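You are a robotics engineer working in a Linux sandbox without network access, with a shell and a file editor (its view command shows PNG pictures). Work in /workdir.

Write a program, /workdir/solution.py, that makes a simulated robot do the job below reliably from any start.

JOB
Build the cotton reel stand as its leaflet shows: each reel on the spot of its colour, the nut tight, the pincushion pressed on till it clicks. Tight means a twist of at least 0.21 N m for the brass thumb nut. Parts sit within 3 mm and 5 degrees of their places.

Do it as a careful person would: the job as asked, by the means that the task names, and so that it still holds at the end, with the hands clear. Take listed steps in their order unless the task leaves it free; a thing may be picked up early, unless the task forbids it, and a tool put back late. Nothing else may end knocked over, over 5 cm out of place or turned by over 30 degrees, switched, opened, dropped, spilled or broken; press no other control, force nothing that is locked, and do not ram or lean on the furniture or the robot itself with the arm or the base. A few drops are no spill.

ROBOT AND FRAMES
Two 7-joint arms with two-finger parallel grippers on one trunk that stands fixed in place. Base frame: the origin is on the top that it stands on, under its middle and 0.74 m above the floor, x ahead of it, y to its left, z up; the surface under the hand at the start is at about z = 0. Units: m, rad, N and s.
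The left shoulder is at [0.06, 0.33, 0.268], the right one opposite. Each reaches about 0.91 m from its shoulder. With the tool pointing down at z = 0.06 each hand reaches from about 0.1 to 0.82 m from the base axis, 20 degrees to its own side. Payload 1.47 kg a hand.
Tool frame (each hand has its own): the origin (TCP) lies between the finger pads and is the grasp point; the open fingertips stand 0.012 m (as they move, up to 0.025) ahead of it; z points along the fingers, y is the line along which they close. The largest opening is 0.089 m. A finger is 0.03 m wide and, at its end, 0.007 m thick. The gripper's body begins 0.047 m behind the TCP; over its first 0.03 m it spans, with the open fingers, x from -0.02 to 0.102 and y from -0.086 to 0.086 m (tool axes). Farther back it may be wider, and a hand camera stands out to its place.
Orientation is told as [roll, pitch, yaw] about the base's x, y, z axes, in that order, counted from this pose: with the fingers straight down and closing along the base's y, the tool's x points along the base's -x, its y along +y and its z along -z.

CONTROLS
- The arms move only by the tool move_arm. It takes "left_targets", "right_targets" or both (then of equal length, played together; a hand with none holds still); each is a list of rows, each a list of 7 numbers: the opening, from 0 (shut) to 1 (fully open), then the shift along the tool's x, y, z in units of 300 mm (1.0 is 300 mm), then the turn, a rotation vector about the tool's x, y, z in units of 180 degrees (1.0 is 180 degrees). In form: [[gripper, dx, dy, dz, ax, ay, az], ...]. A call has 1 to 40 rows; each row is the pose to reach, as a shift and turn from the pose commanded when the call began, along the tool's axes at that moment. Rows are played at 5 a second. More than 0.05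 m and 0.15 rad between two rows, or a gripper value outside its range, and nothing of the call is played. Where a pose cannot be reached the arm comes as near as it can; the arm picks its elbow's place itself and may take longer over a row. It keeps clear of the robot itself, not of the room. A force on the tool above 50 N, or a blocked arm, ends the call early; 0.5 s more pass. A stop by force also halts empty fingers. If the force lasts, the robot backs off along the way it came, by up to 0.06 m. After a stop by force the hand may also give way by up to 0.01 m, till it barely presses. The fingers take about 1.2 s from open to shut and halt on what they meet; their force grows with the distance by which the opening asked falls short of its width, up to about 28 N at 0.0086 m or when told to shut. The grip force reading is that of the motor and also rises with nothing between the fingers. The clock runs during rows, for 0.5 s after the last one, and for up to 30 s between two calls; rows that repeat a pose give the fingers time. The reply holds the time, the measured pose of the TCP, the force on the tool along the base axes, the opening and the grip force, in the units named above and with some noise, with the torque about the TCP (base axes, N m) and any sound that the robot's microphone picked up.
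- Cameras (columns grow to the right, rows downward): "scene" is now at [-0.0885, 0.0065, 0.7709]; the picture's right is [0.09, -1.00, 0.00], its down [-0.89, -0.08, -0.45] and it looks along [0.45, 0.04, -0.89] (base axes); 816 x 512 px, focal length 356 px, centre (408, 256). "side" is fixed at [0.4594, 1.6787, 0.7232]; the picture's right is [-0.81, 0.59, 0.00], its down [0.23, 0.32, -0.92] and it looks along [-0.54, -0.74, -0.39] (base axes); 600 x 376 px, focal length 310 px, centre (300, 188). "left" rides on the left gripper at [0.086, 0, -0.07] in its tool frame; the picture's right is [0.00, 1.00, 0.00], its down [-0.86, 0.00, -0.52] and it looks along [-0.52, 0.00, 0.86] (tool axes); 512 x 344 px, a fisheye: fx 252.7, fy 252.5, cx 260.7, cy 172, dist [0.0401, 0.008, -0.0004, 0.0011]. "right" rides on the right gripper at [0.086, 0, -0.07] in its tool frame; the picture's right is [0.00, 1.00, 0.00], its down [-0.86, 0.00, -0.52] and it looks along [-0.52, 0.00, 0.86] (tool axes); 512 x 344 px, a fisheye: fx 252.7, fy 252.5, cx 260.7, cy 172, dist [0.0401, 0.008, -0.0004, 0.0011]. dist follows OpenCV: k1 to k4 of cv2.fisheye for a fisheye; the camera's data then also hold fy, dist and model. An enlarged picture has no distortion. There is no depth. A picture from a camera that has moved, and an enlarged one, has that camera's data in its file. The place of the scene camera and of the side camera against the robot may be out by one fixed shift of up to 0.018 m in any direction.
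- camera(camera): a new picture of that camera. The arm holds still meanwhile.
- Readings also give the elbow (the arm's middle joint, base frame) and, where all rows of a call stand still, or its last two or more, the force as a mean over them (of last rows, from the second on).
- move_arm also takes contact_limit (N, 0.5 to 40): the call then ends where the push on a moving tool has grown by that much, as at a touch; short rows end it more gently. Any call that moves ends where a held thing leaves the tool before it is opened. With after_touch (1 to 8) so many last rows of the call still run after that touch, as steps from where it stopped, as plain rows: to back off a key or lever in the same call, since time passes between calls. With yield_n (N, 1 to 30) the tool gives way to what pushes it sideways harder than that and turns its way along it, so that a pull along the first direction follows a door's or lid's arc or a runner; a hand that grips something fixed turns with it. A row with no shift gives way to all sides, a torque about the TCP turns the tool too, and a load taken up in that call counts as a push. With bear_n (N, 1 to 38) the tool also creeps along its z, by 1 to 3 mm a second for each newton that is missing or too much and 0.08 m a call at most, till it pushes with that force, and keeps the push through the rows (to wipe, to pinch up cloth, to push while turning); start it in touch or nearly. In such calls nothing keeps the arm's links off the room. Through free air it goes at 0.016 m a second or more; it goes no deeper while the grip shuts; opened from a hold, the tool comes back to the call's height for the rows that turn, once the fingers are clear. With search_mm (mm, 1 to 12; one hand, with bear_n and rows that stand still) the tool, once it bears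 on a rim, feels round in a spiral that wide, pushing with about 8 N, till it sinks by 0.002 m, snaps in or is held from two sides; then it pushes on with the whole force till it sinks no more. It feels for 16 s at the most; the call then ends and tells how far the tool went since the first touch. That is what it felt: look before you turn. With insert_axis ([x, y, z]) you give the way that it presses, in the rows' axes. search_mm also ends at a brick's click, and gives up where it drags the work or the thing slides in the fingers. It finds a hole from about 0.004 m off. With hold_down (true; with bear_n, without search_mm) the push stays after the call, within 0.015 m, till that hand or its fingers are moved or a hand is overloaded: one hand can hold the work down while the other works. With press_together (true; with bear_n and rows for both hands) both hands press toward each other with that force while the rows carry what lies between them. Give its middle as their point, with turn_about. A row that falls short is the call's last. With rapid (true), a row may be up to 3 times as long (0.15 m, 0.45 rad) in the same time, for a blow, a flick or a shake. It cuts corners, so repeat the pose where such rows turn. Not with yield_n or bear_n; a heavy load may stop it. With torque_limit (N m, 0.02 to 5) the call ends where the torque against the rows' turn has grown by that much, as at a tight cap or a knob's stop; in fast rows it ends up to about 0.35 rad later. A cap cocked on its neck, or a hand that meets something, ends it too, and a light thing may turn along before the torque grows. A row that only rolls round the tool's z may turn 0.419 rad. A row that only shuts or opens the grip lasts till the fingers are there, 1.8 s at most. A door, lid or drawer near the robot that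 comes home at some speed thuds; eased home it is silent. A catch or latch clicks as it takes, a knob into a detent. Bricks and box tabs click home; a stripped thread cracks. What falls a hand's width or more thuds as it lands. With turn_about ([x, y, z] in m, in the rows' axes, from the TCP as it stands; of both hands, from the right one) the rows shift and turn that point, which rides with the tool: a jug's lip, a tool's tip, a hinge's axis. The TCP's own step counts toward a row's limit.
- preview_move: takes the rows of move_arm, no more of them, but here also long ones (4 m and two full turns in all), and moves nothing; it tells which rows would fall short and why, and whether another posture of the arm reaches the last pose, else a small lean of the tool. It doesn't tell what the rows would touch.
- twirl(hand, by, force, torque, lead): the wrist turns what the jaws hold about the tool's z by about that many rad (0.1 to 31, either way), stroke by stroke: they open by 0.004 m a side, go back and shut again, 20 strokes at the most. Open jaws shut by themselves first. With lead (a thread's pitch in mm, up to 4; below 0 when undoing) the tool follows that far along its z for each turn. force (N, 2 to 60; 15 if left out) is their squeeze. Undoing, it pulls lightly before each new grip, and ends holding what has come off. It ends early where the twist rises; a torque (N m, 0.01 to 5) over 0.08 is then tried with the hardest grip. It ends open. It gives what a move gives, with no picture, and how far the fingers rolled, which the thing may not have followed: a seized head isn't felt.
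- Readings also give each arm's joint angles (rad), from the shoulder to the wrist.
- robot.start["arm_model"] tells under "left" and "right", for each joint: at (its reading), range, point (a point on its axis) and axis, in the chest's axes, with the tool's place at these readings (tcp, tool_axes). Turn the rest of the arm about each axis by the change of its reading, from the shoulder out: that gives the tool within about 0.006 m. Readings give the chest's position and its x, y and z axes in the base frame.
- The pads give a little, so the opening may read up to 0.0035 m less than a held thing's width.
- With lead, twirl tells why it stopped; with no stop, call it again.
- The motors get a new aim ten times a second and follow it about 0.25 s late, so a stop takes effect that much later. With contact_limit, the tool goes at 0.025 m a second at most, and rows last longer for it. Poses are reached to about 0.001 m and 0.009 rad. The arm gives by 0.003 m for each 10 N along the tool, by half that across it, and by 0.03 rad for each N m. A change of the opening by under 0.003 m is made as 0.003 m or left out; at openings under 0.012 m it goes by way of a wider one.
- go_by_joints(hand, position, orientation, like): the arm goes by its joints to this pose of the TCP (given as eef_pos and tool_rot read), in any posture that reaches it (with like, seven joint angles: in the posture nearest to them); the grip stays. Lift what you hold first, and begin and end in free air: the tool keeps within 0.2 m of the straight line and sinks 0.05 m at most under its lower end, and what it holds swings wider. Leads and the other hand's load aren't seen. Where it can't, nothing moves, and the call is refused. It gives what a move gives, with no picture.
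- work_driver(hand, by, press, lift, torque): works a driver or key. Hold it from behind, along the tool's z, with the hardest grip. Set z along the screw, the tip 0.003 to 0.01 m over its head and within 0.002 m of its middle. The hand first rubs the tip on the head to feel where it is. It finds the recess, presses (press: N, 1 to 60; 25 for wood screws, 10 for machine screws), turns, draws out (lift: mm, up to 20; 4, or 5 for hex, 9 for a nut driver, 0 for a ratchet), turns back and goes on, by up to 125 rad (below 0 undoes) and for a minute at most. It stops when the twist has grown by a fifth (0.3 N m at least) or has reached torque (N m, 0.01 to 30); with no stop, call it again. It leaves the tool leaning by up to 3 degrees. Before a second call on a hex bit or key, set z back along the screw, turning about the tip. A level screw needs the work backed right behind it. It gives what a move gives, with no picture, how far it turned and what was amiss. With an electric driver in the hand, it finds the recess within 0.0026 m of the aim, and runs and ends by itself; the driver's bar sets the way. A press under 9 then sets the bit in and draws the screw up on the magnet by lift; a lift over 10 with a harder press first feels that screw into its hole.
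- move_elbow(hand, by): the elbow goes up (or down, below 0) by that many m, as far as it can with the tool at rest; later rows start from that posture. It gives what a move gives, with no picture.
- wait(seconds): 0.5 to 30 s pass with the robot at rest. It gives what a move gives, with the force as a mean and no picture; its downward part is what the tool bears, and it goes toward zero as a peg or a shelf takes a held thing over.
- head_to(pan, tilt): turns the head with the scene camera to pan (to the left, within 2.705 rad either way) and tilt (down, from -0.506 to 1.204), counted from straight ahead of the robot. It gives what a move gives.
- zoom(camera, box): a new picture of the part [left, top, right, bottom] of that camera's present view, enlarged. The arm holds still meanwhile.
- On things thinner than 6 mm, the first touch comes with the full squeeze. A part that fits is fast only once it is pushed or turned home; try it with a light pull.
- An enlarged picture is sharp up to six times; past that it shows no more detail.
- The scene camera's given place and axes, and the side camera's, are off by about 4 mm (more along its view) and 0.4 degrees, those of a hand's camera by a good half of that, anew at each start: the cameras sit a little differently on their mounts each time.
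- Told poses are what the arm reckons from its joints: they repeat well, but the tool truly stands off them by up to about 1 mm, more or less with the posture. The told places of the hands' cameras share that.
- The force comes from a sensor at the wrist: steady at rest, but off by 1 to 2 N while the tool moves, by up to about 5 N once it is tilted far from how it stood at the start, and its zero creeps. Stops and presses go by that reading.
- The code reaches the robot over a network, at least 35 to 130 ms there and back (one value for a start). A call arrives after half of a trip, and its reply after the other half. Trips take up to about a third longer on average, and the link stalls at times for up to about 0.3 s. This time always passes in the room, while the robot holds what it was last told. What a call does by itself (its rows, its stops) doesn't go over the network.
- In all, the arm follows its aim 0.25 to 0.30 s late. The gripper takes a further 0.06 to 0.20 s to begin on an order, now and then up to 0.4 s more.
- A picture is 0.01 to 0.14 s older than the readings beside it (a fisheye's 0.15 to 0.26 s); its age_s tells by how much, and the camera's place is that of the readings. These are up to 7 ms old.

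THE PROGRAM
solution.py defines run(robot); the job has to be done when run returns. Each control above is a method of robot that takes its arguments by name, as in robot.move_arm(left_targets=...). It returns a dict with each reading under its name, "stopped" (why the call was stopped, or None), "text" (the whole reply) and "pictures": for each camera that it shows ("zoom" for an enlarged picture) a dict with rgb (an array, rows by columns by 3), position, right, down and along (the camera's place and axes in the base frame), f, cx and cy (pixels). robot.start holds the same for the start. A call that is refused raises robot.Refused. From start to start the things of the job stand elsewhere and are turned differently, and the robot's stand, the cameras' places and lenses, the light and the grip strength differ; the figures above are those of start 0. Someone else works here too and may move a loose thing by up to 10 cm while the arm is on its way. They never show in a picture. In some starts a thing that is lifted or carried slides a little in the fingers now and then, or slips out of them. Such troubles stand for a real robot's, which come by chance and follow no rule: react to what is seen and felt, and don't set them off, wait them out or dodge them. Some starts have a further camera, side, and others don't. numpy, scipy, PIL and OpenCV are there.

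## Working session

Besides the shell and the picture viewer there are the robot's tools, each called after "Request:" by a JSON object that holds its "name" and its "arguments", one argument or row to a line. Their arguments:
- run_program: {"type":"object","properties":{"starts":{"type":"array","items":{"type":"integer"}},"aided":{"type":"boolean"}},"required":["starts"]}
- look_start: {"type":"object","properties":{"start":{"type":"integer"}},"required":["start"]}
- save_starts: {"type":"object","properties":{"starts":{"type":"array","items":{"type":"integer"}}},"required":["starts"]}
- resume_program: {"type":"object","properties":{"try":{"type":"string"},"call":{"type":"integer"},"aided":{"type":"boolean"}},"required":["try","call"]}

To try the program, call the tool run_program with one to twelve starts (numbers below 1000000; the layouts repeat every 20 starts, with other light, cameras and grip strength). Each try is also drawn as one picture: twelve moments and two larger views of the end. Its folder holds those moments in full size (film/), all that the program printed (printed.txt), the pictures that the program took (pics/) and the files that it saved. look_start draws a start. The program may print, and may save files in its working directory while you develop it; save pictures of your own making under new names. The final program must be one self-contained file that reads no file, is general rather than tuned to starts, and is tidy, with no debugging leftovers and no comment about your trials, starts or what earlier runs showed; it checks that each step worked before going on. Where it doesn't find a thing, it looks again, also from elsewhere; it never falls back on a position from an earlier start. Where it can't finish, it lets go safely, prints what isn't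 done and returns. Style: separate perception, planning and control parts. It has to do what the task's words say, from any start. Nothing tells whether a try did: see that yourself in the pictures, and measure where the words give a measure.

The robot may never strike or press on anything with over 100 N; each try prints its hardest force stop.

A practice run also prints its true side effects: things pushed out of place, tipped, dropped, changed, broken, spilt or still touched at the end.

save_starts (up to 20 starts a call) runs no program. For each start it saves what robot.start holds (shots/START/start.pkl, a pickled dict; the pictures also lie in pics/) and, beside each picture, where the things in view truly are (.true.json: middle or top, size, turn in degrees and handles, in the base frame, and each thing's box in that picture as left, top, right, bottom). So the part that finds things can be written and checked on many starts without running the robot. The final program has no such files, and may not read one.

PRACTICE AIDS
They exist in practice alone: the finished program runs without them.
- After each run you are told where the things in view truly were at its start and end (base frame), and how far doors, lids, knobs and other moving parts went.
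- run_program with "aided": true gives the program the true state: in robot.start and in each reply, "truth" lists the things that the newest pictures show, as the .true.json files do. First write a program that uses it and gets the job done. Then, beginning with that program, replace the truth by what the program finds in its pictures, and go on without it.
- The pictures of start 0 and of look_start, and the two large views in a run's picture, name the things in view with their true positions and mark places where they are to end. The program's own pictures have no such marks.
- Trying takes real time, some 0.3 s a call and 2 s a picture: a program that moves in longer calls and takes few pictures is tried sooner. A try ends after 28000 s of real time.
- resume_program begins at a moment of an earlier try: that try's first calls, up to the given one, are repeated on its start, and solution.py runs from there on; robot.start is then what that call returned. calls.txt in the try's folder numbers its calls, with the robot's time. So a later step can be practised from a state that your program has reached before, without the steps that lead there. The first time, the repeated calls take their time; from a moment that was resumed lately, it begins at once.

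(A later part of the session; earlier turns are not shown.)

```bash
cd /workdir && cat src/15_world.py src/20_planning.py
```

```text
def find_clutter(view, walls, leaflets, bodies):
    """Posts round every coloured thing on the table that is none of the bodies."""
    known = np.zeros(view.rgb.shape[:2], np.uint8)
    for body in bodies:
        draw(known, view.camera, body, "hidden")
    for foot in leaflets:
        corners = leaflet_points(np.array([[-0.5], [0.5]]) * LEAFLET_WIDTH, [0.0, 1.0])
        fill_hull(known, view.camera, foot + corners.reshape(-1, 3), HIDDEN)

    def square(metres):
        return np.ones((1 + round(metres / view.camera.pixel_size(np.zeros(3))),) * 2, np.uint8)

    vivid = np.linalg.norm(cv2.blur(view.chroma, (3, 3)), axis=2) > 0.12
    strange = (vivid & (cv2.dilate(known, square(0.016)) == 0)).astype(np.uint8)
    strange = cv2.dilate(cv2.morphologyEx(strange, cv2.MORPH_OPEN, square(0.005)), square(0.006))
    heights = np.arange(0.0, 0.15, 0.005)
    cells = np.array([(x, y, 0.0) for x in np.arange(0.0, walls[0] - 0.05, 0.01)
                      for y in np.arange(walls[1] + 0.05, 0.8, 0.01)])
    filled = sample(strange, view.camera.project(cells[:, None] + heights[:, None] * UP))
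    mostly = np.cumsum(filled, axis=1) >= 0.75 * np.arange(1, len(heights) + 1)
    tops = (heights * filled * mostly).max(1) * filled[:, 0]
    return np.column_stack([cells[:, :2], np.full(len(cells), 0.007), tops + 0.01])[tops > 0]


# ---- What is known of the table ------------------------------------------------------

SEEN, SURELY_SEEN = 0.6, 0.72                   # scores of a sighting
TRACKED = 0.45                                  # support of a fit of the stand


class World:
    """The room, and the last place at which each part was seen."""

    def __init__(self):
        self.walls, self.leaflets = None, []
        self.clutter = np.empty((0, 4))
        self.parts = {}
        self.mounted = set()
        self.lost = set()                       # not where they were last seen
        self.fallen = set()                     # these may lie on their sides

    def loose(self):
        return [shape for shape in LOOSE_PARTS if shape not in self.mounted]

    def stand(self):
        return [body for shape, body in self.parts.items() if shape is BASE or shape in self.mounted]

    def riders(self, host):
        return [self.parts[shape] for shape in LOOSE_PARTS
                if shape in self.mounted and HOST[shape] is host]

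    def seat(self, shape):
        return seat_on(self.parts[HOST[shape]], shape)

    def stand_shape(self):
        """The base and all that is mounted on it, as one shape."""
        inner = [self.parts[BASE].inverse().carry(self.parts[shape]) for shape in self.mounted]
        return replace(BASE, solids=BASE.solids + tuple(
            solid.placed(body) for body in inner for solid in body.shape.solids))

    def tier_twist(self):
        return wrap(self.parts[TIER].yaw - self.parts[BASE].yaw)

    def note(self, body):
        """Notes a part's new place; what is mounted on it goes along."""
        for rider in self.riders(body.shape):
            self.note(body.carry(self.parts[body.shape].inverse().carry(rider)))
        self.parts[body.shape] = body
        self.lost.discard(body.shape)

    def note_drop(self, body):
        """Notes where a part left the fingers; where it came to rest has yet to be seen."""
        self.note(body)
        self.lost.add(body.shape)
        self.fallen.add(body.shape)

    def read_room(self, view):
        self.walls = find_walls(view) or self.walls
        self.leaflets = find_leaflets(view) or self.leaflets

    def read_table(self, view):
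        self.parts = {}
        self.spot(view, [BASE, *LOOSE_PARTS])
        self.clutter = find_clutter(view, self.walls, self.leaflets, self.parts.values())

    def spot(self, view, shapes):
        """Looks for parts that rest on the table, notes them and returns their shapes."""
        found = [Sighting(replace(body, shape=shape), score)
                 for shape in shapes for lying in {False, shape in self.fallen}
                 for body, score in sightings(view, resting_poses(
                     self.stand_shape() if shape is BASE else shape, lying=lying))]
        taken = [body for body in self.stand() if BASE not in shapes]
        for body, score in sorted(found, key=lambda sighting: -sighting.score):
            before = self.parts.get(body.shape)
            moved = before is not None and np.linalg.norm(before.middle - body.middle) > 0.04
            if (score > (SURELY_SEEN if moved else SEEN) and self._is_open(view, body, taken)
                    and all(other.shape is not body.shape for other in taken)):
                taken.append(body)
                self.note(body)
                if moved or before is None:
                    nearby = post_distances(self.clutter, body.rim_points()) < 0.01
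                    self.clutter = self.clutter[~nearby]
        return {body.shape for body in taken} & {*shapes}

    def _is_open(self, view, body, others):
        """Whether the body would have room, and the camera a free sight of it."""
        eye, (ahead, right) = view.camera.position, self.walls
        ray = np.linspace(body.middle, eye, int(np.linalg.norm(eye - body.middle) / 0.004))
        if body.middle[0] > ahead or body.middle[1] < right or any(
                leaflet_distances(foot, ray).min() < 0 for foot in self.leaflets):
            return False
        posts = np.reshape([post for other in others for post in other.posts()], (-1, 4))
        radii = 0.6 * body.shape.radius * (np.arange(len(ray)) == 0)
        return bool(np.all(post_distances(posts, ray, radii) > 0))

    def track(self, view, host, held=None):
        """Measures the base or the mounted tier anew; tells whether it was where expected."""
        body, riders = self.parts[host], [r for r in self.riders(host) if r.shape is not TIER]
        in_front = [view.tool.carry(held)] if held else []
        if host is BASE and TIER in self.mounted:
            in_front += [self.parts[TIER], *self.riders(TIER)]
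        fit = fit_resting(view, body, in_front, [body.inverse().carry(r) for r in riders])
        if fit.support > TRACKED:
            self.note(fit.body)
        return fit.support > TRACKED

    def confirm(self, view, seat):
        """A part as the picture shows it on its pin, at about this place; or None."""
        shape = seat.shape
        order = nearest_last(view, [seat] + [b for b in self.stand() if b.shape is not shape])
        in_front = order[[body.shape for body in order].index(shape) + 1:]
        fit = fit_on_pin(view, seat, in_front)
        return fit.body if judge(view, fit, in_front, alone=False).score > SEEN else None

# ======================================================================================
# Planning
# ======================================================================================

ROW_SHIFT, ROW_TURN = 0.042, 0.14               # the most that one row moves the tool
TOUCH_MARGIN = 0.0025                           # kept from things beside a grasp
SWING_MARGIN = 0.02                             # kept from things while travelling
FIXTURE_MARGIN = 0.012                          # kept from the walls and the robot itself
SWING_FLOOR = 0.095                             # long ways stay above all loose parts
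FINGER_CLEARANCE = 0.008                        # on each side of a part that is to be taken
RELEASE_CLEARANCE = 0.004
LOOK_RISE = 0.09                                # above a grasp, the hand looks at the part
HOVER_GAP = 0.018                               # between a held part and the tip of its pin
SET_GAP = 0.001                                 # a part is let go this high above its seat
MOST_SWIVEL = 0.45                              # of the third joint
WRIST = np.array([0.0, 0.0, -0.247])            # in the tool's frame
YAWS = np.arange(24) * np.pi / 12


# ---- The arm's kinematics ------------------------------------------------------------

class Posture(NamedTuple):
    joints: np.ndarray
    tool: Frame
    points: np.ndarray                          # a point on each joint's axis
    axes: np.ndarray

    def links(self):
        """Spheres (x, y, z, radius) that hold the arm from above its shoulder to the hand."""
        (_, shoulder, upper, elbow, _, wrist, flange), axes = self.points, self.axes
        forearm = wrist + axes[4] * ((elbow - wrist) @ axes[4])
        spheres = [(shoulder + 0.65 * (upper - shoulder), 0.06), (upper, 0.06),
                   (elbow + 0.055 * axes[3], 0.06), (elbow - 0.055 * axes[3], 0.06),
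                   (wrist + 0.04 * axes[5], 0.05), (wrist - 0.04 * axes[5], 0.05), (flange, 0.04)]
        spheres += [(forearm + t * (wrist - forearm), 0.055) for t in (0.3, 0.45, 0.6, 0.8)]
        spheres += [(forearm + 0.27 * (wrist - forearm) + side * axes[3], 0.05)
                    for side in (-0.065, 0.065)]
        spheres += [(self.tool.point([0, 0, z]), 0.044) for z in (-0.19, -0.225, -0.26)]
        return np.array([[*centre, radius] for centre, radius in spheres])

    def outline(self):
        """Spheres that hold the whole arm with its foot and its hand."""
        shoulder, across = self.points[1], self.axes[1]
        spheres = [(shoulder * [1, 1, t], 0.065) for t in (0.1, 0.3, 0.5, 0.7)]
        spheres += [(shoulder + t * across + rise * (self.points[2] - shoulder), 0.065)
                    for t in (-0.07, 0.0, 0.07) for rise in (0.0, 0.35)]
        spheres += [(self.tool.point(local), radius) for local, radius in (
            ((0, 0, -0.11), 0.065), ((0.09, 0, -0.085), 0.04),
            ((0, 0.045, -0.045), 0.05), ((0, -0.045, -0.045), 0.05), ((0, 0, -0.01), 0.05))]
        return np.vstack([self.links(), [[*centre, radius] for centre, radius in spheres]])


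class Chain:
    """The joints of one arm."""

    def __init__(self, model, chest):
        self.rest = np.array(model["at"])
        self.low, self.high = np.transpose(model["range"]) + [[0.05], [-0.05]]
        self.points = np.add(model["point"], chest)
        self.axes = model["axis"] / np.linalg.norm(model["axis"], axis=1, keepdims=True)
        self.tool = Frame(np.add(model["tcp"], chest), np.transpose(model["tool_axes"]))
        self.shoulder = self.points[1]

    def posture(self, joints):
        rotation, shift = np.eye(3), np.zeros(3)
        points, axes = np.empty((7, 3)), np.empty((7, 3))
        for k, angle in enumerate(joints - self.rest):
            points[k], axes[k] = rotation @ self.points[k] + shift, rotation @ self.axes[k]
            rotation = rotation @ turn(self.axes[k] * angle)
            shift = points[k] - rotation @ self.points[k]
        return Posture(joints, Frame(shift, rotation).carry(self.tool), points, axes)

    def follow(self, posture, pose, swivel=None):
        """The posture that the least joint motion gives for a pose nearby, or None.

        This is how the arm itself follows rows. A swivel fixes the third joint.
        """
        before = posture.joints
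        for _ in range(3):
            tool = posture.tool
            jacobian = np.vstack([np.cross(posture.axes, tool.origin - posture.points).T,
                                  posture.axes.T, np.eye(7)[2] * (swivel is not None)])
            error = np.concatenate([pose.origin - tool.origin,
                                    rotation_vector(pose.axes @ tool.axes.T),
                                    [(swivel or 0.0) - posture.joints[2]]])
            step = np.linalg.solve(jacobian.T @ jacobian + 1e-6 * np.eye(7), jacobian.T @ error)
            posture = self.posture(posture.joints + step)
        joints = posture.joints
        within = np.all((joints >= np.minimum(self.low, before))
                        & (joints <= np.maximum(self.high, before)))
        smooth = abs(joints - before).max() < 0.6 and 0.75 < joints[3] < max(3.02, before[3])
        reached = np.linalg.norm(posture.tool.origin - pose.origin) < 0.001
        return posture if within and smooth and reached else None

    def bearing(self, point):
        return np.arctan2(*(point - self.shoulder)[1::-1])

    def reach(self, point):
        return np.linalg.norm((point - self.shoulder)[..., :2], axis=-1)


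# ---- Obstacles -----------------------------------------------------------------------

def surface_points(boxes, spacing):
    points = []
    for low, high in boxes:
        lines = [np.linspace(a, b, 1 + int(np.ceil((b - a) / spacing))) for a, b in zip(low, high)]
        grid = np.stack(np.meshgrid(*lines), -1).reshape(-1, 3)
        on_face = np.isclose(grid[:, :2], low[:2]) | np.isclose(grid[:, :2], high[:2])
        points.append(grid[on_face.any(1) | np.isclose(grid[:, 2], high[2])])
    return np.vstack(points)


@lru_cache(maxsize=None)
def hand_points(opening, spacing):
    return surface_points(HAND_BOXES + finger_boxes(opening), spacing)


@dataclass(frozen=True)
class Obstacles:
    """What one arm has to keep clear of."""
    things: np.ndarray                          # posts round the parts
    clutter: np.ndarray                         # posts round whatever else lies on the table
    leaflets: list
    walls: tuple
    robot_posts: np.ndarray
    other_arm: np.ndarray                       # spheres
    refused: tuple = ()                         # poses that the robot would not go to

    @classmethod
    def of(cls, world, chain, other_arm, without=None, refused=()):
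        things = [post for shape, body in world.parts.items() if shape is not without
                  for post in body.posts()]
        robot_posts = [(0, 0, 0.055, 0.06), (0, 0, 0.04, 0.9),
                       (*chain.shoulder[:2], 0.062, 0.03), (*chain.shoulder[:2], 0.052, 0.32)]
        return cls(np.reshape(things, (-1, 4)), world.clutter, world.leaflets, world.walls,
                   np.array(robot_posts), other_arm.outline(), tuple(refused))

    def with_body(self, body):
        return replace(self, things=np.vstack([self.things, body.posts()]))

    def on_table(self, points, radii=0.0, horizon=0.03):
        """The distance to each thing on the table that is within the horizon."""
        far = horizon + np.max(radii)
        low, high = points.min(0) - far, points.max(0) + far
        result = [[horizon], [(leaflet_distances(foot, points) - radii).min() - 0.01
                              for foot in self.leaflets]]
        for posts in (self.things, self.clutter):
            near = posts[np.all((posts[:, :2] + posts[:, 2:3] > low[:2])
                                & (posts[:, :2] - posts[:, 2:3] < high[:2]), axis=1)
                         & (posts[:, 3] > low[2])]
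            if len(near):
                lower = points[:, 2] <= max(near[:, 3].max() + far, points[:, 2].min())
                distances = post_distances(near, points[lower],
                                           np.broadcast_to(radii, lower.shape)[lower])
                result.append(distances if posts is self.things else [distances.min()])
        return np.concatenate(result)
< truncated lines 294-299 >
...rm[:, 3]).min(1) - 0.02
        return min((np.minimum(to_walls, to_arm) - radii).min(),
                   post_distances(self.robot_posts, points, radii).min() + 0.003)


# ---- Ways from pose to pose ----------------------------------------------------------

def line(start, goal, step=ROW_SHIFT):
    """The poses on the straight way to the goal, without the start."""
    distance, angle = start.gap_to(goal)
    count = max(1, int(np.ceil(max(distance / step, angle / ROW_TURN))))
    spin = rotation_vector(start.axes.T @ goal.axes)
    return [Frame(start.origin + t * (goal.origin - start.origin), start.axes @ turn(t * spin))
            for t in np.arange(1, count + 1) / count]


def tool_pose(pad_point, yaw, tilt=0.0, pad=PAD):
    """The tool with its pads at a point. A tilt above 0 lowers the camera's side."""
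    axes = turn(UP * yaw) @ TOOL_DOWN @ turn([0.0, -tilt, 0.0])
    return Frame(pad_point - axes @ pad, axes)


class Target(NamedTuple):
    """A pose for the tool, to be reached straight down from this far above it."""
    pose: Frame
    cost: float = 0.0
    rise: float = 0.0


class Way(NamedTuple):
    """Travel to a pose above the target; from there the hand can go straight down to it."""
    steps: list
    above: Frame
    target: Frame
    posture: Posture                            # above the target
    cost: float


class Planner:
    """Finds ways for one arm, with its fingers at some opening and perhaps a part in them."""

    def __init__(self, chain, obstacles, opening, held=None):
        self.chain, self.obstacles = chain, obstacles
        self.fine, self.coarse = (hand_points(round(opening, 3), s) for s in (0.007, 0.016))
        self.load = held.rim_points() if held else np.empty((0, 3))

    def crowding(self, pose):
        """How tight a pose is for the hand: 0 in the open, infinite where it would touch."""
        points = pose.point(self.coarse)
        if points[:, 2].min() < 0.001 or self.obstacles.to_fixtures(points) < FIXTURE_MARGIN:
            return np.inf
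        distances = self.obstacles.on_table(pose.point(self.fine))
        if distances.min() < TOUCH_MARGIN:
            return np.inf
        return float((np.clip(1 - distances / 0.025, 0, 1) ** 3).sum())

    def trace(self, posture, poses, swivel=np.inf):
        """The steps along the poses and the last posture, or None if the arm can't or mustn't.

        A step is a pose, or a posture that brings back an elbow which has drifted aside by
        more than the swivel.
        """
        least, steps = min(FIXTURE_MARGIN, self.room_left(posture) - 0.002), []
        for pose in poses:
            posture = self.chain.follow(posture, pose)
            if posture is None or self.room_left(posture) < least:
                return None
            steps.append(pose)
            level = self.level_elbow(posture) if abs(posture.joints[2]) > swivel else None
            if level:
                posture = level
                steps.append(level)
        return steps, posture

    def room_left(self, posture):
        spheres = posture.links()
        centres, radii = spheres[:, :3], spheres[:, 3]
        return min(self.obstacles.to_fixtures(centres, radii),
                   self.obstacles.to_fixtures(posture.tool.point(self.coarse)),
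                   self.obstacles.on_table(centres, radii).min())

    def level_elbow(self, posture):
        """The posture for the same pose with the arm in one upright plane, or None."""
        points = posture.tool.point(np.vstack([self.coarse, self.load]))
        if min(points[:, 2].min(), self.obstacles.on_table(points).min()) < 0.029:
            return None
        for swivel in np.linspace(posture.joints[2], 0.0, 9)[1:]:
            posture = self.chain.follow(posture, posture.tool, swivel)
            if posture is None or self.room_left(posture) < FIXTURE_MARGIN:
                return None
        return posture

    def yaw_change(self, posture, goal):
        """The turn about the vertical, to the goal's yaw, that keeps the wrist within range."""
        swing = self.chain.bearing(goal.point(WRIST)) - self.chain.bearing(posture.tool.point(WRIST))
        changes = wrap(goal.yaw - posture.tool.yaw) + np.array([0, 2, -2]) * np.pi
        rolls = posture.joints[6] + np.sign(posture.axes[6, 2]) * (changes - swing)
        best = abs(rolls).argmin()
        return changes[best], rolls[best]

    def swing(self, start, goal, yaw_change):
        """Closely spaced poses that take the wrist round the shoulder; every third is a row."""
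        chain = self.chain
        ends = np.array([(chain.bearing(p), chain.reach(p), p[2])
                         for p in (start.point(WRIST), goal.point(WRIST))])
        lean = rotation_vector((turn(UP * yaw_change) @ start.axes).T @ goal.axes)

        def pose_at(t):
            bearing, reach, z = ends[0] + t * (ends[1] - ends[0])
            wrist = chain.shoulder * [1, 1, 0] + reach * heading(bearing) + UP * z
            axes = turn(UP * t * yaw_change) @ start.axes @ turn(t * lean)
            return Frame(wrist - axes @ WRIST, axes)

        tenths = [pose_at(t).gap_to(pose_at(t + 0.1)) for t in (0.0, 0.45, 0.9)]
        rows = int(10 * np.max(np.divide(tenths, (ROW_SHIFT, ROW_TURN)))) + 1
        return [pose_at(t) for t in np.linspace(0, 1, 3 * rows + 1)]

    def route(self, posture, start, goal):
        """Up, across and down again, as low as is safe: the steps and the last posture."""
        yaw_change, _ = self.yaw_change(posture, goal)
        travel = np.linalg.norm((goal.origin - start.origin)[:2]) + 0.1 * abs(yaw_change)
        margin = min(SWING_MARGIN, TOUCH_MARGIN + 0.3 * travel)
        floor = SWING_FLOOR if travel > 0.05 else 0.0
        cloud = np.vstack([self.coarse, self.load])

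        def is_free(pose):
            points = pose.point(cloud)
            return points[:, 2].min() > floor and self.obstacles.on_table(points).min() > margin

        lowest, tries = min(start.origin[2], goal.origin[2]), 0
        for height in np.arange(lowest, max(lowest, 0.42) + 0.01, 0.025):
            first, last = (p.at_height(max(p.origin[2], height)) for p in (start, goal))
            if not (is_free(first) and is_free(last)):
                continue
            across = self.swing(first, last, yaw_change)
            if not all(map(is_free, across)):
                continue
            poses = across[3::3]
            if first.origin[2] > start.origin[2]:
                poses = line(start, first) + [first] + poses
            if last.origin[2] > goal.origin[2]:
                poses = poses + [last] + line(last, goal)
            traced = self.trace(posture, poses, MOST_SWIVEL)
            tries += 1
            if traced or tries == 2:
                return traced
        return None

    def ways(self, posture, start, targets, most=40):
        """Yields ways to the targets, from the best on."""
        ranked = []
        for pose, cost, rise in targets:
            yaw_change, roll = self.yaw_change(posture, pose)
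            cost += 0.03 * abs(yaw_change) + 0.5 * max(0.0, abs(roll) - 2.5)
            if self.within_reach(pose) and not any(map(pose.is_near, self.obstacles.refused)):
                ranked.append((cost + self.crowding(pose), len(ranked), pose, rise))
        for cost, _, pose, rise in sorted(ranked)[:most]:
            above = pose.shifted(UP * rise)
            route = self.route(posture, start, above) if cost < np.inf else None
            if route and self.trace(route[1], line(above, pose)):
                yield Way(route[0], above, pose, route[1], cost)

    def within_reach(self, pose):
        """A quick test by the distance of the wrist from the shoulder."""
        to_wrist = pose.point(WRIST) - self.chain.shoulder
        along = to_wrist @ pose.axes[:, 2]
        beside = np.sqrt(max(to_wrist @ to_wrist - along ** 2, 0.0)) - 0.076
        return 0.145 < np.hypot(along, beside) < 0.635


# ---- Where to put the hand -----------------------------------------------------------

def grasps(body):
    """Yields groups of targets that take a resting part, from the best tilt on.

    Leaning grasps reach parts close to the arm's foot. A part that lies on its side is best
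    taken at a slant, so that a quarter turn of the hand stands it up.
    """
    shape = body.shape
    if body.upright:
        foot, height, yaws = body.origin, shape.grip_height, YAWS
        tilts = (0.0, -0.3, 0.3, -0.6, 0.58, -0.9)
    else:
        foot, height = body.middle - UP * shape.radius, shape.radius
        yaws = np.arctan2(body.axes[1, 2], body.axes[0, 2]) + np.array([0.0, np.pi])
        tilts = (-1.08, 0.0, -0.3, 0.3)
    for rank, tilt in enumerate(tilts):
        pad = PAD + [np.clip(0.016 * np.sin(tilt), -0.008, 0.008), 0.0, 0.0]
        tips = (0.015 - abs(pad[0])) * abs(np.sin(tilt)) + (FINGER_TIP - pad[2]) * np.cos(tilt)
        point = foot + UP * max(height, tips + 0.003)
        yield [Target(tool_pose(point, yaw, tilt, pad), np.sqrt(rank), LOOK_RISE) for yaw in yaws]


def in_hand(tool, body):
    """The body in the tool's frame; of two like ends, the one nearer the hand is its top."""
    held = tool.inverse().carry(body)
    if held.shape.reversible and held.axes[2, 2] > 0:
        held = held.turned(turn(held.axes[:, 0] * np.pi), held.middle)
    return held


def setting(held, foot, yaw):
    """The tool's pose, at this yaw, that stands the held part upright on a point."""
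    axis = TOOL_DOWN @ held.axes[:, 2]
    hinge = np.cross(axis, UP)
    lean = np.arctan2(np.linalg.norm(hinge), axis[2])
    axes = turn(UP * yaw) @ turn(hinge / (np.linalg.norm(hinge) + 1e-12) * lean) @ TOOL_DOWN
    return Frame(foot - axes @ held.origin, axes)


def seating(held, seat, yaw):
    """The tool's pose that puts the held part on its seat; the tier decides the yaw itself."""
    pose = setting(held, seat.origin, yaw)
    if held.shape.pins:
        pose = pose.turned(turn(UP * (seat.yaw - pose.carry(held).yaw)), seat.origin)
    return pose


def entry_height(shape):
    """The z at which a part's foot meets the tip of its pin."""
    if shape in ON_THE_ROD:
        return ROD_TIP
    return BASE_PIN_TIP if HOST[shape] is BASE else ON_THE_ROD[TIER] + TIER_PIN_TIP


def seatings(held, seat):
    """Targets at which the held part is let go on its pin.

    The rod may meet the palm before the column is home; it then slides the rest of the way.
    """
    shape = held.shape
    floor = THREAD_START if shape is NUT else seat.origin[2]
    gaps = SET_GAP + (np.arange(0.0, 0.03, 0.005) if shape is COLUMN else np.zeros(1))
    return [Target(seating(held, seat.at_height(floor + gap), yaw), 10 * gap,
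                   entry_height(shape) + HOVER_GAP - floor - gap)
            for yaw in YAWS[:1 if shape.pins else None] for gap in gaps]


def set_downs(held, world, obstacles, chains):
    """Targets that stand the held part on a free spot which both arms reach."""
    spots = np.array([(x, y, 0.0) for x in np.arange(0.14, 0.6, 0.02)
                      for y in np.arange(-0.3, 0.31, 0.02)])
    reaches = np.array([chain.reach(spots) for chain in chains])
    strain = np.clip(np.maximum(0.25 - reaches, reaches - 0.52), 0, None).sum(0)
    room = np.array([min(obstacles.on_table(spot[None], horizon=0.12).min(),
                         obstacles.to_fixtures(spot[None]),
                         post_distances(world.clutter, spot[None]).min(initial=1.0) - 0.1)
                     for spot in spots]) - held.shape.radius
    costs = np.where(room > 0.02, 20 * strain - 10 * np.minimum(room, 0.07), np.inf)
    return [Target(setting(held, spots[k] + UP * SET_GAP, yaw), costs[k] + 1, LOOK_RISE)
            for k in np.argsort(costs)[:6] for yaw in YAWS[::2]]


def open_width(shape, clearance=FINGER_CLEARANCE):
    return shape.grip_width + 2 * clearance


def plan_fetch(chain, obstacles, posture, body, destinations):
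    """The way to the best grasp from which the arm can go on to one of destinations(held)."""
    shape = body.shape
    fetcher = Planner(chain, obstacles.with_body(body), open_width(shape))
    for group in grasps(body):
        for way in itertools.islice(fetcher.ways(posture, posture.tool, group),
                                    12 if shape.pins else 2):
            held = in_hand(way.target, body)
            carrier = Planner(chain, obstacles, open_width(shape, RELEASE_CLEARANCE), held)
            for onward in carrier.ways(way.posture, way.above, destinations(held), most=12):
                farthest = max(chain.reach(w.target.origin) for w in (way, onward))
                return way._replace(cost=way.cost + onward.cost + 2 * farthest)
    return None


def hemmed_in(world, chain, other_arm, shape):
    """Whether the stand, built up to this part's turn, will leave the hand no room to take it."""
    obstacles = Obstacles.of(world, chain, other_arm)
    base = world.parts[BASE]
    for earlier in LOOSE_PARTS[:LOOSE_PARTS.index(shape)]:
        obstacles = obstacles.with_body(final_place(base, earlier))
    planner = Planner(chain, obstacles, open_width(shape))
    return all(planner.crowding(target.pose) == np.inf
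               for group in grasps(world.parts[shape]) for target in group)


def viewpoints(point, yaws, height, behind, cost=0.0):
    """Targets from which the camera sees a point that is this far ahead of the fingers."""
    return [Target(tool_pose(point * [1, 1, 0] + UP * height - behind * heading(yaw), yaw), cost)
            for yaw in yaws]


def inspection_viewpoints(seat, third):
    """Targets that see a part on the stand at a slant, from one of three sides."""
    yaws, top = YAWS[8 * third:8 * third + 8:2], seat.origin[2] + seat.shape.height
    return (viewpoints(seat.origin, yaws, top + 0.05, 0.11)
            + viewpoints(seat.origin, yaws, 0.26, 0.05, 1.0))


def calibration_viewpoints(chain, base, quarter):
    """Targets that see the base from one of four sides, from two heights in turn."""
    yaws = chain.bearing(base.origin) + (quarter + 0.5) * np.pi / 2 + np.array([0.0, -0.3, 0.3])
    return (viewpoints(base.origin, yaws, 0.13, 0.11) * (quarter % 2)
            + viewpoints(base.origin, yaws, 0.23, 0.0, 1.0)
            + viewpoints(base.origin, yaws, 0.23, 0.08, 1.0))


def search_points(world, near):
    """Points all over the table, from those closest to any of the given places on."""
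    points = [np.array([x, y, 0.0]) for x in (0.1, 0.32, 0.54)
              for y in np.arange(0.5, world.walls[1], -0.2)]
    return sorted(points, key=lambda point: cdist([point], near).min())


def rest_poses(chain, outward, height):
    """High targets near the shoulder, turned out by about this angle."""
    side = np.sign(chain.shoulder[1])
    return [Target(tool_pose(chain.shoulder * [1, 1, 0] + 0.27 * heading(side * (outward - less))
                             + UP * height, yaw), less)
            for less in (0.0, 0.2, 0.4, 0.6) for yaw in YAWS[::2]]
```

```bash
cd /workdir && cat src/30_control.py
```

```text
# ======================================================================================
# Control
# ======================================================================================

MOST_ROWS = 40
SETTLE_ROWS = 2                                 # a picture is up to 0.26 s old
SCENE_ZOOM = 2.5


class Mishap(Exception):
    """A step went wrong in a way that a new attempt may mend."""


class Link:
    """The robot, with its latest readings."""

    def __init__(self, robot):
        self.robot = robot
        self.readings = dict(robot.start)
        self.heard_click = False

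    def call(self, control, **arguments):
        try:
            reply = getattr(self.robot, control)(**arguments)
        except self.robot.Refused as refusal:
            raise Mishap(f"{control} was refused: {refusal}") from refusal
        if control != "preview_move":
            self.readings.update(reply)
            self.heard_click |= bool(re.search(r"heard:.*(snap|click)", reply["text"]))
        return reply

    def picture(self, camera, box=None):
        if box is None:
            return self.call("camera", camera=camera)["pictures"][camera]
        return self.call("zoom", camera=camera, box=[int(v) for v in box])["pictures"]["zoom"]


class Head:
    """The scene camera."""

    def __init__(self, link):
        self.link = link
        self.gains = white_balance(link.robot.start["pictures"]["scene"]["rgb"])
        self.shift = np.zeros(3)                # how far its told place is out

    def aim(self, pan):
        self.link.call("head_to", pan=pan, tilt=1.1)

    def look(self):
        return self.view_of(self.link.picture("scene"))

    def look_closely(self, points):
        """The whole picture, made sharper round the points by four enlarged pictures."""
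        whole = self.link.picture("scene")
        camera = self.view_of(whole).camera
        size = np.array(camera.size)
        pixels = np.clip(camera.project(points), 0, size)
        low, high = pixels.min(0), pixels.max(0)
        tile = np.minimum(size * ((high - low) / size).max() * 0.51, size)
        mosaic = dict(whole, **{key: whole[key] * SCENE_ZOOM for key in ("f", "cx", "cy")})
        canvas = cv2.resize(whole["rgb"], None, fx=SCENE_ZOOM, fy=SCENE_ZOOM)
        for corner in itertools.product(*zip(low, high - tile)):
            corner = np.clip(corner, 0, size - tile)
            part = self.link.picture("scene", [*corner, *(corner + tile)])
            scale = mosaic["f"] / part["f"]
            warp = [[scale, 0, mosaic["cx"] - 0.5 - scale * (part["cx"] - 0.5)],
                    [0, scale, mosaic["cy"] - 0.5 - scale * (part["cy"] - 0.5)]]
            cv2.warpAffine(part["rgb"], np.array(warp), canvas.shape[1::-1], canvas,
                           borderMode=cv2.BORDER_TRANSPARENT)
        return dict(mosaic, rgb=canvas)

    def view_of(self, picture):
        return View(dict(picture, position=np.add(picture["position"], self.shift)), self.gains)


class Arm:
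    """One arm with its fingers and its camera."""

    def __init__(self, link, side):
        self.link, self.side = link, side
        start = link.robot.start
        self.chain = Chain(start["arm_model"][side], start["chest position"])
        self.lens = start["pictures"][side]
        self.gains = white_balance(self.lens["rgb"])
        self.mount_error = np.zeros(6)
        self.pose = self.measured_pose          # as commanded: rows count from here
        self.width = min(self.opening, FULL_OPENING)
        self.held = None                        # the part in the fingers, in the tool's frame
        self.refused = []                       # targets that the robot would not go to

    def reading(self, name):
        return np.array(self.link.readings[f"{self.side}_{name}"])

    @property
    def measured_pose(self):
        rotation = Rotation.from_euler("xyz", self.reading("tool_rot")).as_matrix()
        return Frame(self.reading("eef_pos"), rotation @ TOOL_DOWN)

    @property
    def opening(self):
        return float(self.reading("opening"))

    @property
    def posture(self):
        return self.chain.posture(self.reading("joint angles"))

    def _rows(self, poses):
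        rows, previous = [], np.zeros(3)
        for pose in map(self.pose.inverse().carry, poses):
            spin = rotation_vector(pose.axes)
            if np.linalg.norm(spin - previous) > np.pi:         # more than half a turn
                spin = spin * (1 - 2 * np.pi / np.linalg.norm(spin))
            previous = spin
            rows.append([self.width / FULL_OPENING, *(pose.origin / 0.3), *(spin / np.pi)])
        return {f"{self.side}_targets": np.array(rows).tolist()}

    def can_follow(self, poses):
        """Asks the robot whether it would reach all of the poses."""
        stride = -(-len(poses) // MOST_ROWS)
        reply = self.link.call("preview_move", **self._rows(poses[::-stride][::-1]))
        return f"{self.side} hand would fall short" not in reply["text"]

    def play(self, poses, **limits):
        """Plays one call's rows and keeps track of the commanded pose."""
        start, goal = self.pose, poses[-1]
        reply = self.link.call("move_arm", **self._rows(poses), **limits)
        self.pose, measured = goal, self.measured_pose
        if "row's line" in reply["text"]:
            way = goal.origin - start.origin
            self.pose = goal.shifted(way * ((measured.origin - goal.origin) @ way)
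                                     / max(way @ way, 1e-12))
        distance, angle = self.pose.gap_to(measured)
        if "measured one" in reply["text"] or distance > 0.004 or angle > 0.025:
            self.pose = measured
        return reply

    def travel(self, poses):
        """Follows the poses through free air and comes to rest."""
        poses = poses + poses[-1:] * SETTLE_ROWS
        for first in range(0, len(poses), MOST_ROWS):
            reply = self.play(poses[first:first + MOST_ROWS])
            if reply["stopped"]:
                raise Mishap(f"the {self.side} arm was stopped: {reply['stopped']}")
        if self.measured_pose.gap_to(poses[-1])[0] > 0.004:
            raise Mishap(f"the {self.side} arm fell short")

    def follow(self, way):
        """Takes the steps of a way as far as the robot agrees; tells whether it got there."""
        for kind, leg in itertools.groupby(way.steps, type):
            leg = list(leg)
            descent = line(way.above, way.target) if leg[-1] is way.steps[-1] else []
            if kind is not Posture and self.can_follow(leg + descent):
                self.travel(leg)
            elif kind is not Posture or not self.take_posture(leg[-1]):
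                self.refused.append(way.target)
                return False
        return True

    def rise(self, height):
        self.travel(line(self.pose, self.pose.shifted(UP * height)))

    def feel_towards(self, goal, force, step=0.012):
        """Goes straight and slowly to the goal, or till the push has grown by the force."""
        return self.play(line(self.pose, goal, step)[:MOST_ROWS], contact_limit=force)

    def feel_round(self):
        """Bears down on a rim and feels round it till the held part sinks."""
        down = (-self.pose.axes[2]).tolist()
        reply = self.play([self.pose] * 3, bear_n=8, search_mm=3, insert_axis=down)
        self.pose = self.measured_pose
        return reply

    def set_width(self, width):
        """Opens the fingers to a width; 0 grips."""
        self.width = min(width, FULL_OPENING)
        self.play([self.pose])

    def holds(self, shape=None):
        """Whether the fingers stand as far apart as this part, or the held one, is wide."""
        return -0.006 < self.opening - (shape or self.held.shape).grip_width < 0.003

    def let_go(self, clearance):
        self.set_width(open_width(self.held.shape, clearance))
        self.held = None

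    def take_posture(self, posture):
        """Moves the elbow while the tool stays where it is; tells whether the robot agreed."""
        orientation = Rotation.from_matrix(self.pose.axes @ TOOL_DOWN).as_euler("xyz")
        try:
            self.link.call("go_by_joints", hand=self.side, position=self.pose.origin.tolist(),
                           orientation=orientation.tolist(), like=posture.joints.tolist())
        except Mishap:
            return False
        return True

    def screw_down(self, torque):
        """Turns a nut along its thread; tells whether it came to take the torque."""
        for _ in range(8):
            stopped = self.link.call("twirl", hand=self.side, by=9.0, torque=torque,
                                     lead=THREAD_PITCH_MM)["stopped"]
            self.pose, self.width = self.measured_pose, min(self.opening, FULL_OPENING)
            if stopped:
                return "torque asked" in stopped
        return False

    def look(self, points):
        """An enlarged picture of the hand's camera that holds the points, as far as it can."""
        local = self.measured_pose.carry(HAND_CAMERA).inverse().point(points)
        local[:, 2] = np.maximum(local[:, 2], 0.01)
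        lens, size = self.lens, np.array(self.lens["rgb"].shape[1::-1])
        matrix = np.array([[lens["f"], 0, lens["cx"]], [0, lens["fy"], lens["cy"]], [0, 0, 1]])
        pixels = cv2.fisheye.distortPoints((local[:, :2] / local[:, 2:])[None], matrix,
                                           np.array(lens["dist"], float))[0]
        low, high = np.clip([pixels.min(0), pixels.max(0)], 0, size)
        side = np.clip((high - low).max(), 90, size.min())
        corner = np.clip((low + high - side) / 2, 0, size - side)
        picture = self.link.picture(self.side, [*corner, *(corner + side)])
        return View(picture, self.gains, self.mount_error, self.opening)
```

```bash
cd /workdir && cat src/40_task.py
```

```text
# ======================================================================================
# The job
# ======================================================================================

ATTEMPTS = 7
REFUSALS = 8                                    # ways that are offered to the robot in a row
PARKED, LOOKOUT = (0.7, 0.48), (-0.35, 0.55)    # how far out and how high an idle arm is
TOUCH_FORCE, SLIDE_FORCE = 8.0, 10.0
PRESS_FORCES = (22.0, 30.0, 38.0)
PUSH_WIDTH = 0.013                              # the fingertips straddle the rod
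HEIGHT_TOLERANCE, TWIST_TOLERANCE = 0.003, 0.04
NUT_TORQUE = 0.32


class Unfinished(Exception):
    """The job can't be taken any further."""


class Job:
    """Builds the stand step by step. Between two steps both arms are parked."""

    def __init__(self, robot):
        self.link = Link(robot)
        self.head = Head(self.link)
        self.arms = [Arm(self.link, side) for side in ("left", "right")]
        self.world = World()
        self.tight = self.pressed = False

    def build(self):
        self.look_round()
        for shape in LOOSE_PARTS:
            if all(hemmed_in(self.world, arm.chain, self.other(arm).posture, shape)
                   for arm in self.arms):
                self.persist(self.move_aside, shape)
        for shape in LOOSE_PARTS:
            self.persist(self.mount, shape)
            if shape is TIER:
                self.persist(self.square_tier)
            if shape is NUT:
                self.persist(self.tighten)
        self.persist(self.press_home)

    def undone(self):
        left = [f"the {shape.name} is not in its place" for shape in self.world.loose()]
        return (left + ["the nut is not tight"] * (not self.tight)
                + ["the pincushion is not pressed on"] * (not self.pressed))

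    def persist(self, step, *arguments):
        """Repeats a step till it works."""
        for arm in self.arms:
            arm.refused.clear()
        for _ in range(ATTEMPTS):
            try:
                return step(*arguments)
            except Mishap as mishap:
                print(f"Trying again: {mishap}.")
                self.withdraw()
        raise Unfinished(f"{ATTEMPTS} attempts at one step failed")

    # ---- Getting about ---------------------------------------------------------------

    def other(self, arm):
        return self.arms[1 - self.arms.index(arm)]

    def obstacles(self, arm, without=None):
        without = arm.held.shape if arm.held else without
        return Obstacles.of(self.world, arm.chain, self.other(arm).posture, without, arm.refused)

    def planner(self, arm):
        width = open_width(arm.held.shape, RELEASE_CLEARANCE) if arm.held else arm.opening
        return Planner(arm.chain, self.obstacles(arm), width, arm.held)

    def go(self, arm, targets):
        """Takes the arm to above the best of the targets; returns the way, or None."""
        for _ in range(REFUSALS):
            way = next(self.planner(arm).ways(arm.posture, arm.pose, targets), None)
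            if way is None or arm.follow(way):
                return way
        return None

    def rest(self, arm, place=PARKED):
        targets = rest_poses(arm.chain, *place)
        if not any(arm.pose.is_near(target.pose) for target in targets):
            if not self.go(arm, targets):
                raise Mishap(f"the {arm.side} arm has no way to its rest")
        level = self.planner(arm).level_elbow(arm.posture)
        if level and abs(arm.posture.joints[2]) > 0.15:
            arm.take_posture(level)

    def rest_both(self, place=PARKED):
        """Parks both arms, first the one whose hand is lower."""
        for arm in sorted(self.arms, key=lambda arm: arm.pose.origin[2]):
            self.rest(arm, place)

    def withdraw(self):
        """After a mishap, takes the hands up and away from whatever they were at."""
        for arm in self.arms:
            try:
                if arm.held and not arm.holds():
                    self.world.note_drop(arm.pose.carry(arm.held).at_height(0.0))
                    arm.held = None
                if not arm.held and arm.width == 0:
                    arm.set_width(arm.opening + 2 * RELEASE_CLEARANCE)
                if arm.pose.origin[2] < 0.22:
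                    arm.rise(min(0.22 - arm.pose.origin[2], LOOK_RISE))
                if not arm.held:
                    self.rest(arm)
            except Mishap as mishap:
                print(f"While withdrawing: {mishap}.")

    # ---- Finding things --------------------------------------------------------------

    def look_round(self):
        """Learns the room, finds every part and calibrates the cameras."""
        self.persist(self.find_room)
        picture = self.persist(self.find_base)
        seen = fit_resting(self.head.view_of(picture), self.world.parts[BASE], loose_height=True)
        for arm in self.arms:
            self.persist(self.rest, self.other(arm))
            self.persist(self.calibrate, arm)
        base = self.world.parts[BASE]
        shift = base.origin - seen.body.origin
        if np.linalg.norm(shift) < 0.035:
            self.head.shift = shift
            self.world.read_table(self.head.view_of(picture))
            self.world.note(base)
        self.persist(self.rest, self.arms[-1])
        for shape in LOOSE_PARTS:
            if shape not in self.world.parts:
                self.persist(self.sweep, shape)

    def find_room(self):
        for pan in (-0.12, -0.35, 0.1):
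            self.head.aim(pan)
            self.world.read_room(self.head.look())
            if self.world.walls:
                return
        raise Unfinished("the ends of the table can't be seen")

    def survey(self):
        """A sharp picture of the table from the head, with the arms out of its way."""
        self.rest_both(LOOKOUT)
        self.world.read_room(self.head.look())
        right = max(self.world.walls[1], -0.75)
        return self.head.look_closely(np.array([(x, y, 0.0) for x in (0.0, 0.68)
                                                for y in (right, 0.6)]))

    def find_base(self):
        picture = self.survey()
        self.world.read_table(self.head.view_of(picture))
        if BASE not in self.world.parts:
            self.sweep(BASE)
        return picture

    def calibrate(self, arm):
        """Finds how the hand's camera sits on its mount, from views of the bare base."""
        if BASE in self.world.lost:
            self.search(BASE)
            self.rest(self.other(arm))
        views, fits = [], []
        for quarter in range(4):
            base = self.world.parts[BASE]
            if not self.go(arm, calibration_viewpoints(arm.chain, base, quarter)):
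                continue
            view = arm.look(ball(base.middle, 1.25 * BASE.radius))
            if self.world.spot(view, [BASE]):
                views.append(view)
                fits.append(fit_resting(view, self.world.parts[BASE], loose_height=True))
        if len(views) < 2:
            self.world.lost.add(BASE)
            raise Mishap(f"the {arm.side} hand did not see the base twice")
        mount_error, base, miss = calibrate(views, fits)
        if miss > 0.0005:
            raise Mishap(f"the {arm.side} hand's views of the base disagree")
        arm.mount_error = mount_error
        self.world.note(base)

    def search(self, shape):
        """Looks for a part that has gone from its place: from the head, then with the hands."""
        seen = self.world.spot(self.head.view_of(self.survey()), {shape, *self.world.loose()})
        if shape not in seen:
            self.sweep(shape)
        self.rest_both()

    def sweep(self, shape):
        """Looks over the table with the hands, first where the arms hide it from the head."""
        near = [arm.chain.shoulder * [1.5, 1.4, 0.0] for arm in self.arms]
        if shape in self.world.parts:
            near = [self.world.parts[shape].origin]
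        for point in search_points(self.world, near):
            for arm in sorted(self.arms, key=lambda arm: arm.chain.reach(point)):
                self.rest(self.other(arm))
                if self.go(arm, viewpoints(point, YAWS[::2], 0.3, 0.13)):
                    view = arm.look(ball(point, 0.3))
                    if shape in self.world.spot(view, {shape, *self.world.loose()}):
                        return self.rest(arm)
                    break
        raise Unfinished(f"the {shape.name} can't be found")

    # ---- Taking a part ---------------------------------------------------------------

    def holder(self):
        return next((arm for arm in self.arms if arm.held), None)

    def fetch(self, shape, destinations):
        """Takes a part with an arm that can go on to destinations(arm, held); None if none can."""
        body = self.world.parts[shape]

        def plan(arm):
            return plan_fetch(arm.chain, self.obstacles(arm, shape), arm.posture, body,
                              partial(destinations, arm))

        way, arm = min(((plan(arm), arm) for arm in self.arms),
                       key=lambda option: option[0].cost if option[0] else np.inf)
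        if way is None:
            return None
        arm.set_width(open_width(shape))
        for _ in range(REFUSALS):
            if way and arm.follow(way):
                self.grasp(arm, body, way.target)
                return arm
            way = way and plan(arm)
        raise Mishap(f"the {arm.side} arm can't take the {shape.name}")

    def grasp(self, arm, expected, planned):
        """From above a part, looks at it, goes down and grips it."""
        shape, world = expected.shape, self.world
        if shape not in world.spot(arm.look(ball(expected.middle, 0.12)), world.loose()):
            world.lost.add(shape)
            raise Mishap(f"the {shape.name} is not where it was")
        body = world.parts[shape]
        target = body.carry(expected.inverse().carry(planned))
        if not target.is_near(planned, 0.02, 0.2) or self.planner(arm).crowding(target) == np.inf:
            raise Mishap(f"things round the {shape.name} have moved")
        arm.travel(line(arm.pose, target.shifted(UP * 0.055)))
        if arm.feel_towards(target, TOUCH_FORCE)["stopped"]:
            raise Mishap(f"the fingers met something beside the {shape.name}")
        self.measure_between_fingers(arm, body)
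        arm.set_width(0.0)
        if not arm.holds(shape):
            raise Mishap(f"the fingers did not close on the {shape.name}")
        arm.held = self.measure_between_fingers(arm, body)
        arm.rise(LOOK_RISE)

    def measure_between_fingers(self, arm, body):
        view = arm.look(ball(body.middle, 1.5 * max(body.shape.radius, body.shape.height / 2)))
        fit = fit_resting(view, body)
        if fit.support < TRACKED or not fit.body.is_near(body, 0.005):
            raise Mishap(f"the {body.shape.name} is not between the fingers")
        return in_hand(view.tool, fit.body)

    def to_seat(self, _arm, held):
        return seatings(held, self.world.seat(held.shape))

    def to_free_spot(self, arm, held):
        return set_downs(held, self.world, self.obstacles(arm, held.shape),
                         [arm.chain for arm in self.arms])

    def move_aside(self, shape):
        """Stands a part on a free spot, from where either arm can take it straight."""
        if shape in self.world.lost:
            self.search(shape)
        arm = self.holder() or self.fetch(shape, self.to_free_spot)
        if arm is None:
            self.world.lost.add(shape)
            raise Mishap(f"neither arm can take the {shape.name}")
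        way = self.go(arm, self.to_free_spot(arm, arm.held))
        if way is None:
            raise Mishap(f"there is no free spot for the {shape.name}")
        arm.travel(line(arm.pose, way.target.shifted(UP * 0.03)))
        arm.feel_towards(way.target.shifted(UP * -0.003), TOUCH_FORCE / 2)
        self.world.note(arm.pose.carry(arm.held).at_height(0.0))
        arm.let_go(FINGER_CLEARANCE)
        arm.rise(LOOK_RISE)
        self.rest(arm)

    # ---- Putting a part in its place -------------------------------------------------

    def bring(self, shape):
        """Takes a part to above its pin, if need be by way of a free spot; returns arm and way."""
        for relayed in (False, True):
            arm = self.holder() or self.fetch(shape, self.to_seat)
            way = arm and self.go(arm, self.to_seat(arm, arm.held))
            if way:
                return arm, way
            if not relayed:
                self.move_aside(shape)
        raise Mishap(f"neither arm can bring the {shape.name} to its place")

    def mount(self, shape):
        """Puts a part on its pin, unless it has slipped on to it, and checks that it is there."""
        world = self.world
        if shape in world.mounted:
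            return self.rest_both()
        if BASE in world.lost:
            self.search(BASE)
        if shape in world.lost:
            over_pin = np.linalg.norm((world.parts[shape].origin - world.seat(shape).origin)[:2]) < 0.02
            if over_pin and self.is_in_place(self.nearest_arm(), shape):
                return self.rest_both()
            self.search(shape)
        arm, way = self.bring(shape)
        self.link.heard_click = False
        self.slide_down(arm, self.line_up(arm, way))
        arm.let_go(RELEASE_CLEARANCE)
        world.note_drop(world.seat(shape))
        arm.rise(LOOK_RISE if shape is not COLUMN else 0.11)
        if not self.is_in_place(arm, shape):
            raise Mishap(f"the {shape.name} is not in its place")
        return self.rest_both()

    def line_up(self, arm, way):
        """Over the pin, measures both the stand and the held part; returns where to let go."""
        shape, world = arm.held.shape, self.world
        if not arm.holds():
            raise Mishap(f"the {shape.name} slipped out of the fingers")
        foot = way.target.carry(arm.held).origin[2]
        view = arm.look(np.vstack([world.parts[HOST[shape]].rim_points(),
                                   arm.pose.carry(arm.held).rim_points()]))
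        fit = fit_held(view, arm.held)
        if fit.support > TRACKED and not view.tool.carry(arm.held).is_near(fit.body, 0.001, 0.03):
            arm.held = in_hand(view.tool, fit.body)
        self.track(view, HOST[shape], arm.held)
        goal = seating(arm.held, world.seat(shape).at_height(foot), way.target.yaw)
        arm.travel(line(arm.pose, goal.shifted(UP * (entry_height(shape) + 0.005 - foot))))
        return goal

    def track(self, view, host, held=None):
        """Makes sure that the stand is where it was, and measures it anew."""
        if not self.world.track(view, host, held):
            if not self.world.spot(view, [BASE]):
                self.world.lost.add(BASE)
            raise Mishap("the stand is not where it was")

    def slide_down(self, arm, goal):
        """Lowers the held part on its pin and feels for the way where it catches."""
        for _ in range(4):
            arm.feel_towards(goal, SLIDE_FORCE)
            if not arm.holds():
                raise Mishap(f"the {arm.held.shape.name} slipped out of the fingers")
            if arm.measured_pose.origin[2] < goal.origin[2] + HEIGHT_TOLERANCE:
                return
            arm.feel_round()
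            goal = arm.pose.at_height(goal.origin[2])
        raise Mishap(f"the {arm.held.shape.name} does not slide down")

    def inspect(self, arm, shape, height):
        """A part on its pin, seen from several sides till it shows at this height; or None."""
        world, body = self.world, None
        seat = world.seat(shape)
        points = np.vstack([world.parts[HOST[shape]].rim_points(), seat.rim_points()])
        overhead = shape is not COLUMN and np.linalg.norm(arm.pose.origin - seat.origin) < 0.15
        for third in range(-overhead, 3):
            if third < 0 or self.go(arm, inspection_viewpoints(seat, third)):
                body = world.confirm(arm.look(points), seat.at_height(height)) or body
                if body and body.origin[2] < height + HEIGHT_TOLERANCE:
                    break
        return body

    def is_in_place(self, arm, shape):
        """Checks in pictures that a part sits on its pin; one that hangs high gets a push."""
        world = self.world
        height = THREAD_START if shape is NUT else world.seat(shape).origin[2]
        body = self.inspect(arm, shape, height)
        if body and body.origin[2] > height + HEIGHT_TOLERANCE:
            self.push_on(self.stand_over(body, PUSH_WIDTH), body, SLIDE_FORCE)
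            raise Mishap(f"the {shape.name} hung on its pin")
        if body:
            world.mounted.add(shape)
            world.note(body.at_height(height))
        return body is not None

    # ---- Fastening -------------------------------------------------------------------

    def nearest_arm(self):
        """The arm that has the stand most easily in reach."""
        return min(self.arms, key=lambda arm: abs(arm.chain.reach(self.world.parts[BASE].origin) - 0.35))

    def stand_over(self, body, width):
        """Brings a hand, opened this wide, right over a part on the stand; returns the arm."""
        if BASE in self.world.lost:
            self.search(BASE)
        shape, first = body.shape, self.nearest_arm()
        height = max(body.origin[2] + shape.height, entry_height(shape)) + 0.035
        for arm in (first, self.other(first)):
            self.rest(self.other(arm))
            arm.set_width(width)
            top = self.world.seat(shape).at_height(height).origin
            if self.go(arm, [Target(tool_pose(top, yaw)) for yaw in YAWS]):
                self.track(arm.look(self.world.parts[HOST[shape]].rim_points()), HOST[shape])
                top = self.world.seat(shape).at_height(height - 0.01).origin
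                arm.travel([tool_pose(top, arm.pose.yaw)])
                return arm
        raise Mishap(f"neither arm can stand over the {shape.name}")

    def push_on(self, arm, body, force):
        """Pushes on a part's top with the fingertips, and lifts them off again."""
        start = arm.pose
        touching = start.at_height(body.origin[2] + body.shape.height + FINGER_TIP)
        arm.travel(line(start, touching.shifted(UP * 0.005)))
        arm.feel_towards(touching.shifted(UP * -0.015), force, step=0.002)
        arm.travel(line(arm.pose, start))

    def grip_on_stand(self, body):
        """Brings a hand's open fingers round a part on the stand; returns the arm."""
        shape = body.shape
        arm = self.stand_over(body, open_width(shape, RELEASE_CLEARANCE))
        goal = arm.pose.at_height(body.origin[2] + shape.grip_height + PAD[2])
        if arm.feel_towards(goal, TOUCH_FORCE)["stopped"]:
            raise Mishap(f"the fingers met something beside the {shape.name}")
        return arm

    def square_tier(self):
        """Turns the tier on the rod if its spots do not line up with those of the base."""
        world = self.world
        if abs(world.tier_twist()) < TWIST_TOLERANCE:
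            return
        arm = self.grip_on_stand(world.parts[TIER])
        back = partial(Frame.turned, rotation=turn(UP * -world.tier_twist()),
                       pivot=world.seat(TIER).origin)
        arm.set_width(0.0)
        arm.travel(line(arm.pose, back(arm.pose)))
        arm.set_width(open_width(TIER, RELEASE_CLEARANCE))
        world.note(back(world.parts[TIER]))
        arm.rise(LOOK_RISE)
        if not self.is_in_place(arm, TIER) or abs(world.tier_twist()) > TWIST_TOLERANCE:
            raise Mishap("the upper tier is still turned")
        self.rest(arm)

    def press_home(self):
        """Presses the pincushion on till it clicks."""
        cushion = self.world.parts[CUSHION]
        arm = self.stand_over(cushion, PUSH_WIDTH)
        for force in PRESS_FORCES:
            if not self.link.heard_click:
                self.push_on(arm, cushion, force)
        if not self.link.heard_click:
            raise Mishap("the pincushion did not click")
        self.pressed = True
        self.rest(arm)

    def tighten(self):
        """Runs the nut down its thread till it takes the torque."""
        world = self.world
        arm = self.grip_on_stand(world.parts[NUT])
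        took_torque = arm.screw_down(NUT_TORQUE)
        arm.rise(0.06)
        nut = self.inspect(arm, NUT, ON_THE_ROD[NUT])
        if nut:
            world.note(nut.at_height(max(nut.origin[2], ON_THE_ROD[NUT])))
        if not (took_torque and nut and nut.origin[2] < ON_THE_ROD[NUT] + HEIGHT_TOLERANCE):
            raise Mishap("the nut is not tight yet")
        self.tight = True
        self.rest(arm)

    def let_go_safely(self):
        """Stands whatever is held on the table and takes the hands away."""
        arm = self.holder()
        try:
            if arm:
                self.move_aside(arm.held.shape)
        except Mishap as mishap:
            print(f"Could not set the part down: {mishap}.")
        self.withdraw()


def run(robot):
    job = Job(robot)
    try:
        job.build()
    except Unfinished as reason:
        job.let_go_safely()
        print(f"Stopped because {reason}. Not done: {'; '.join(job.undone())}.")
    else:
        print("The stand is built.")
```

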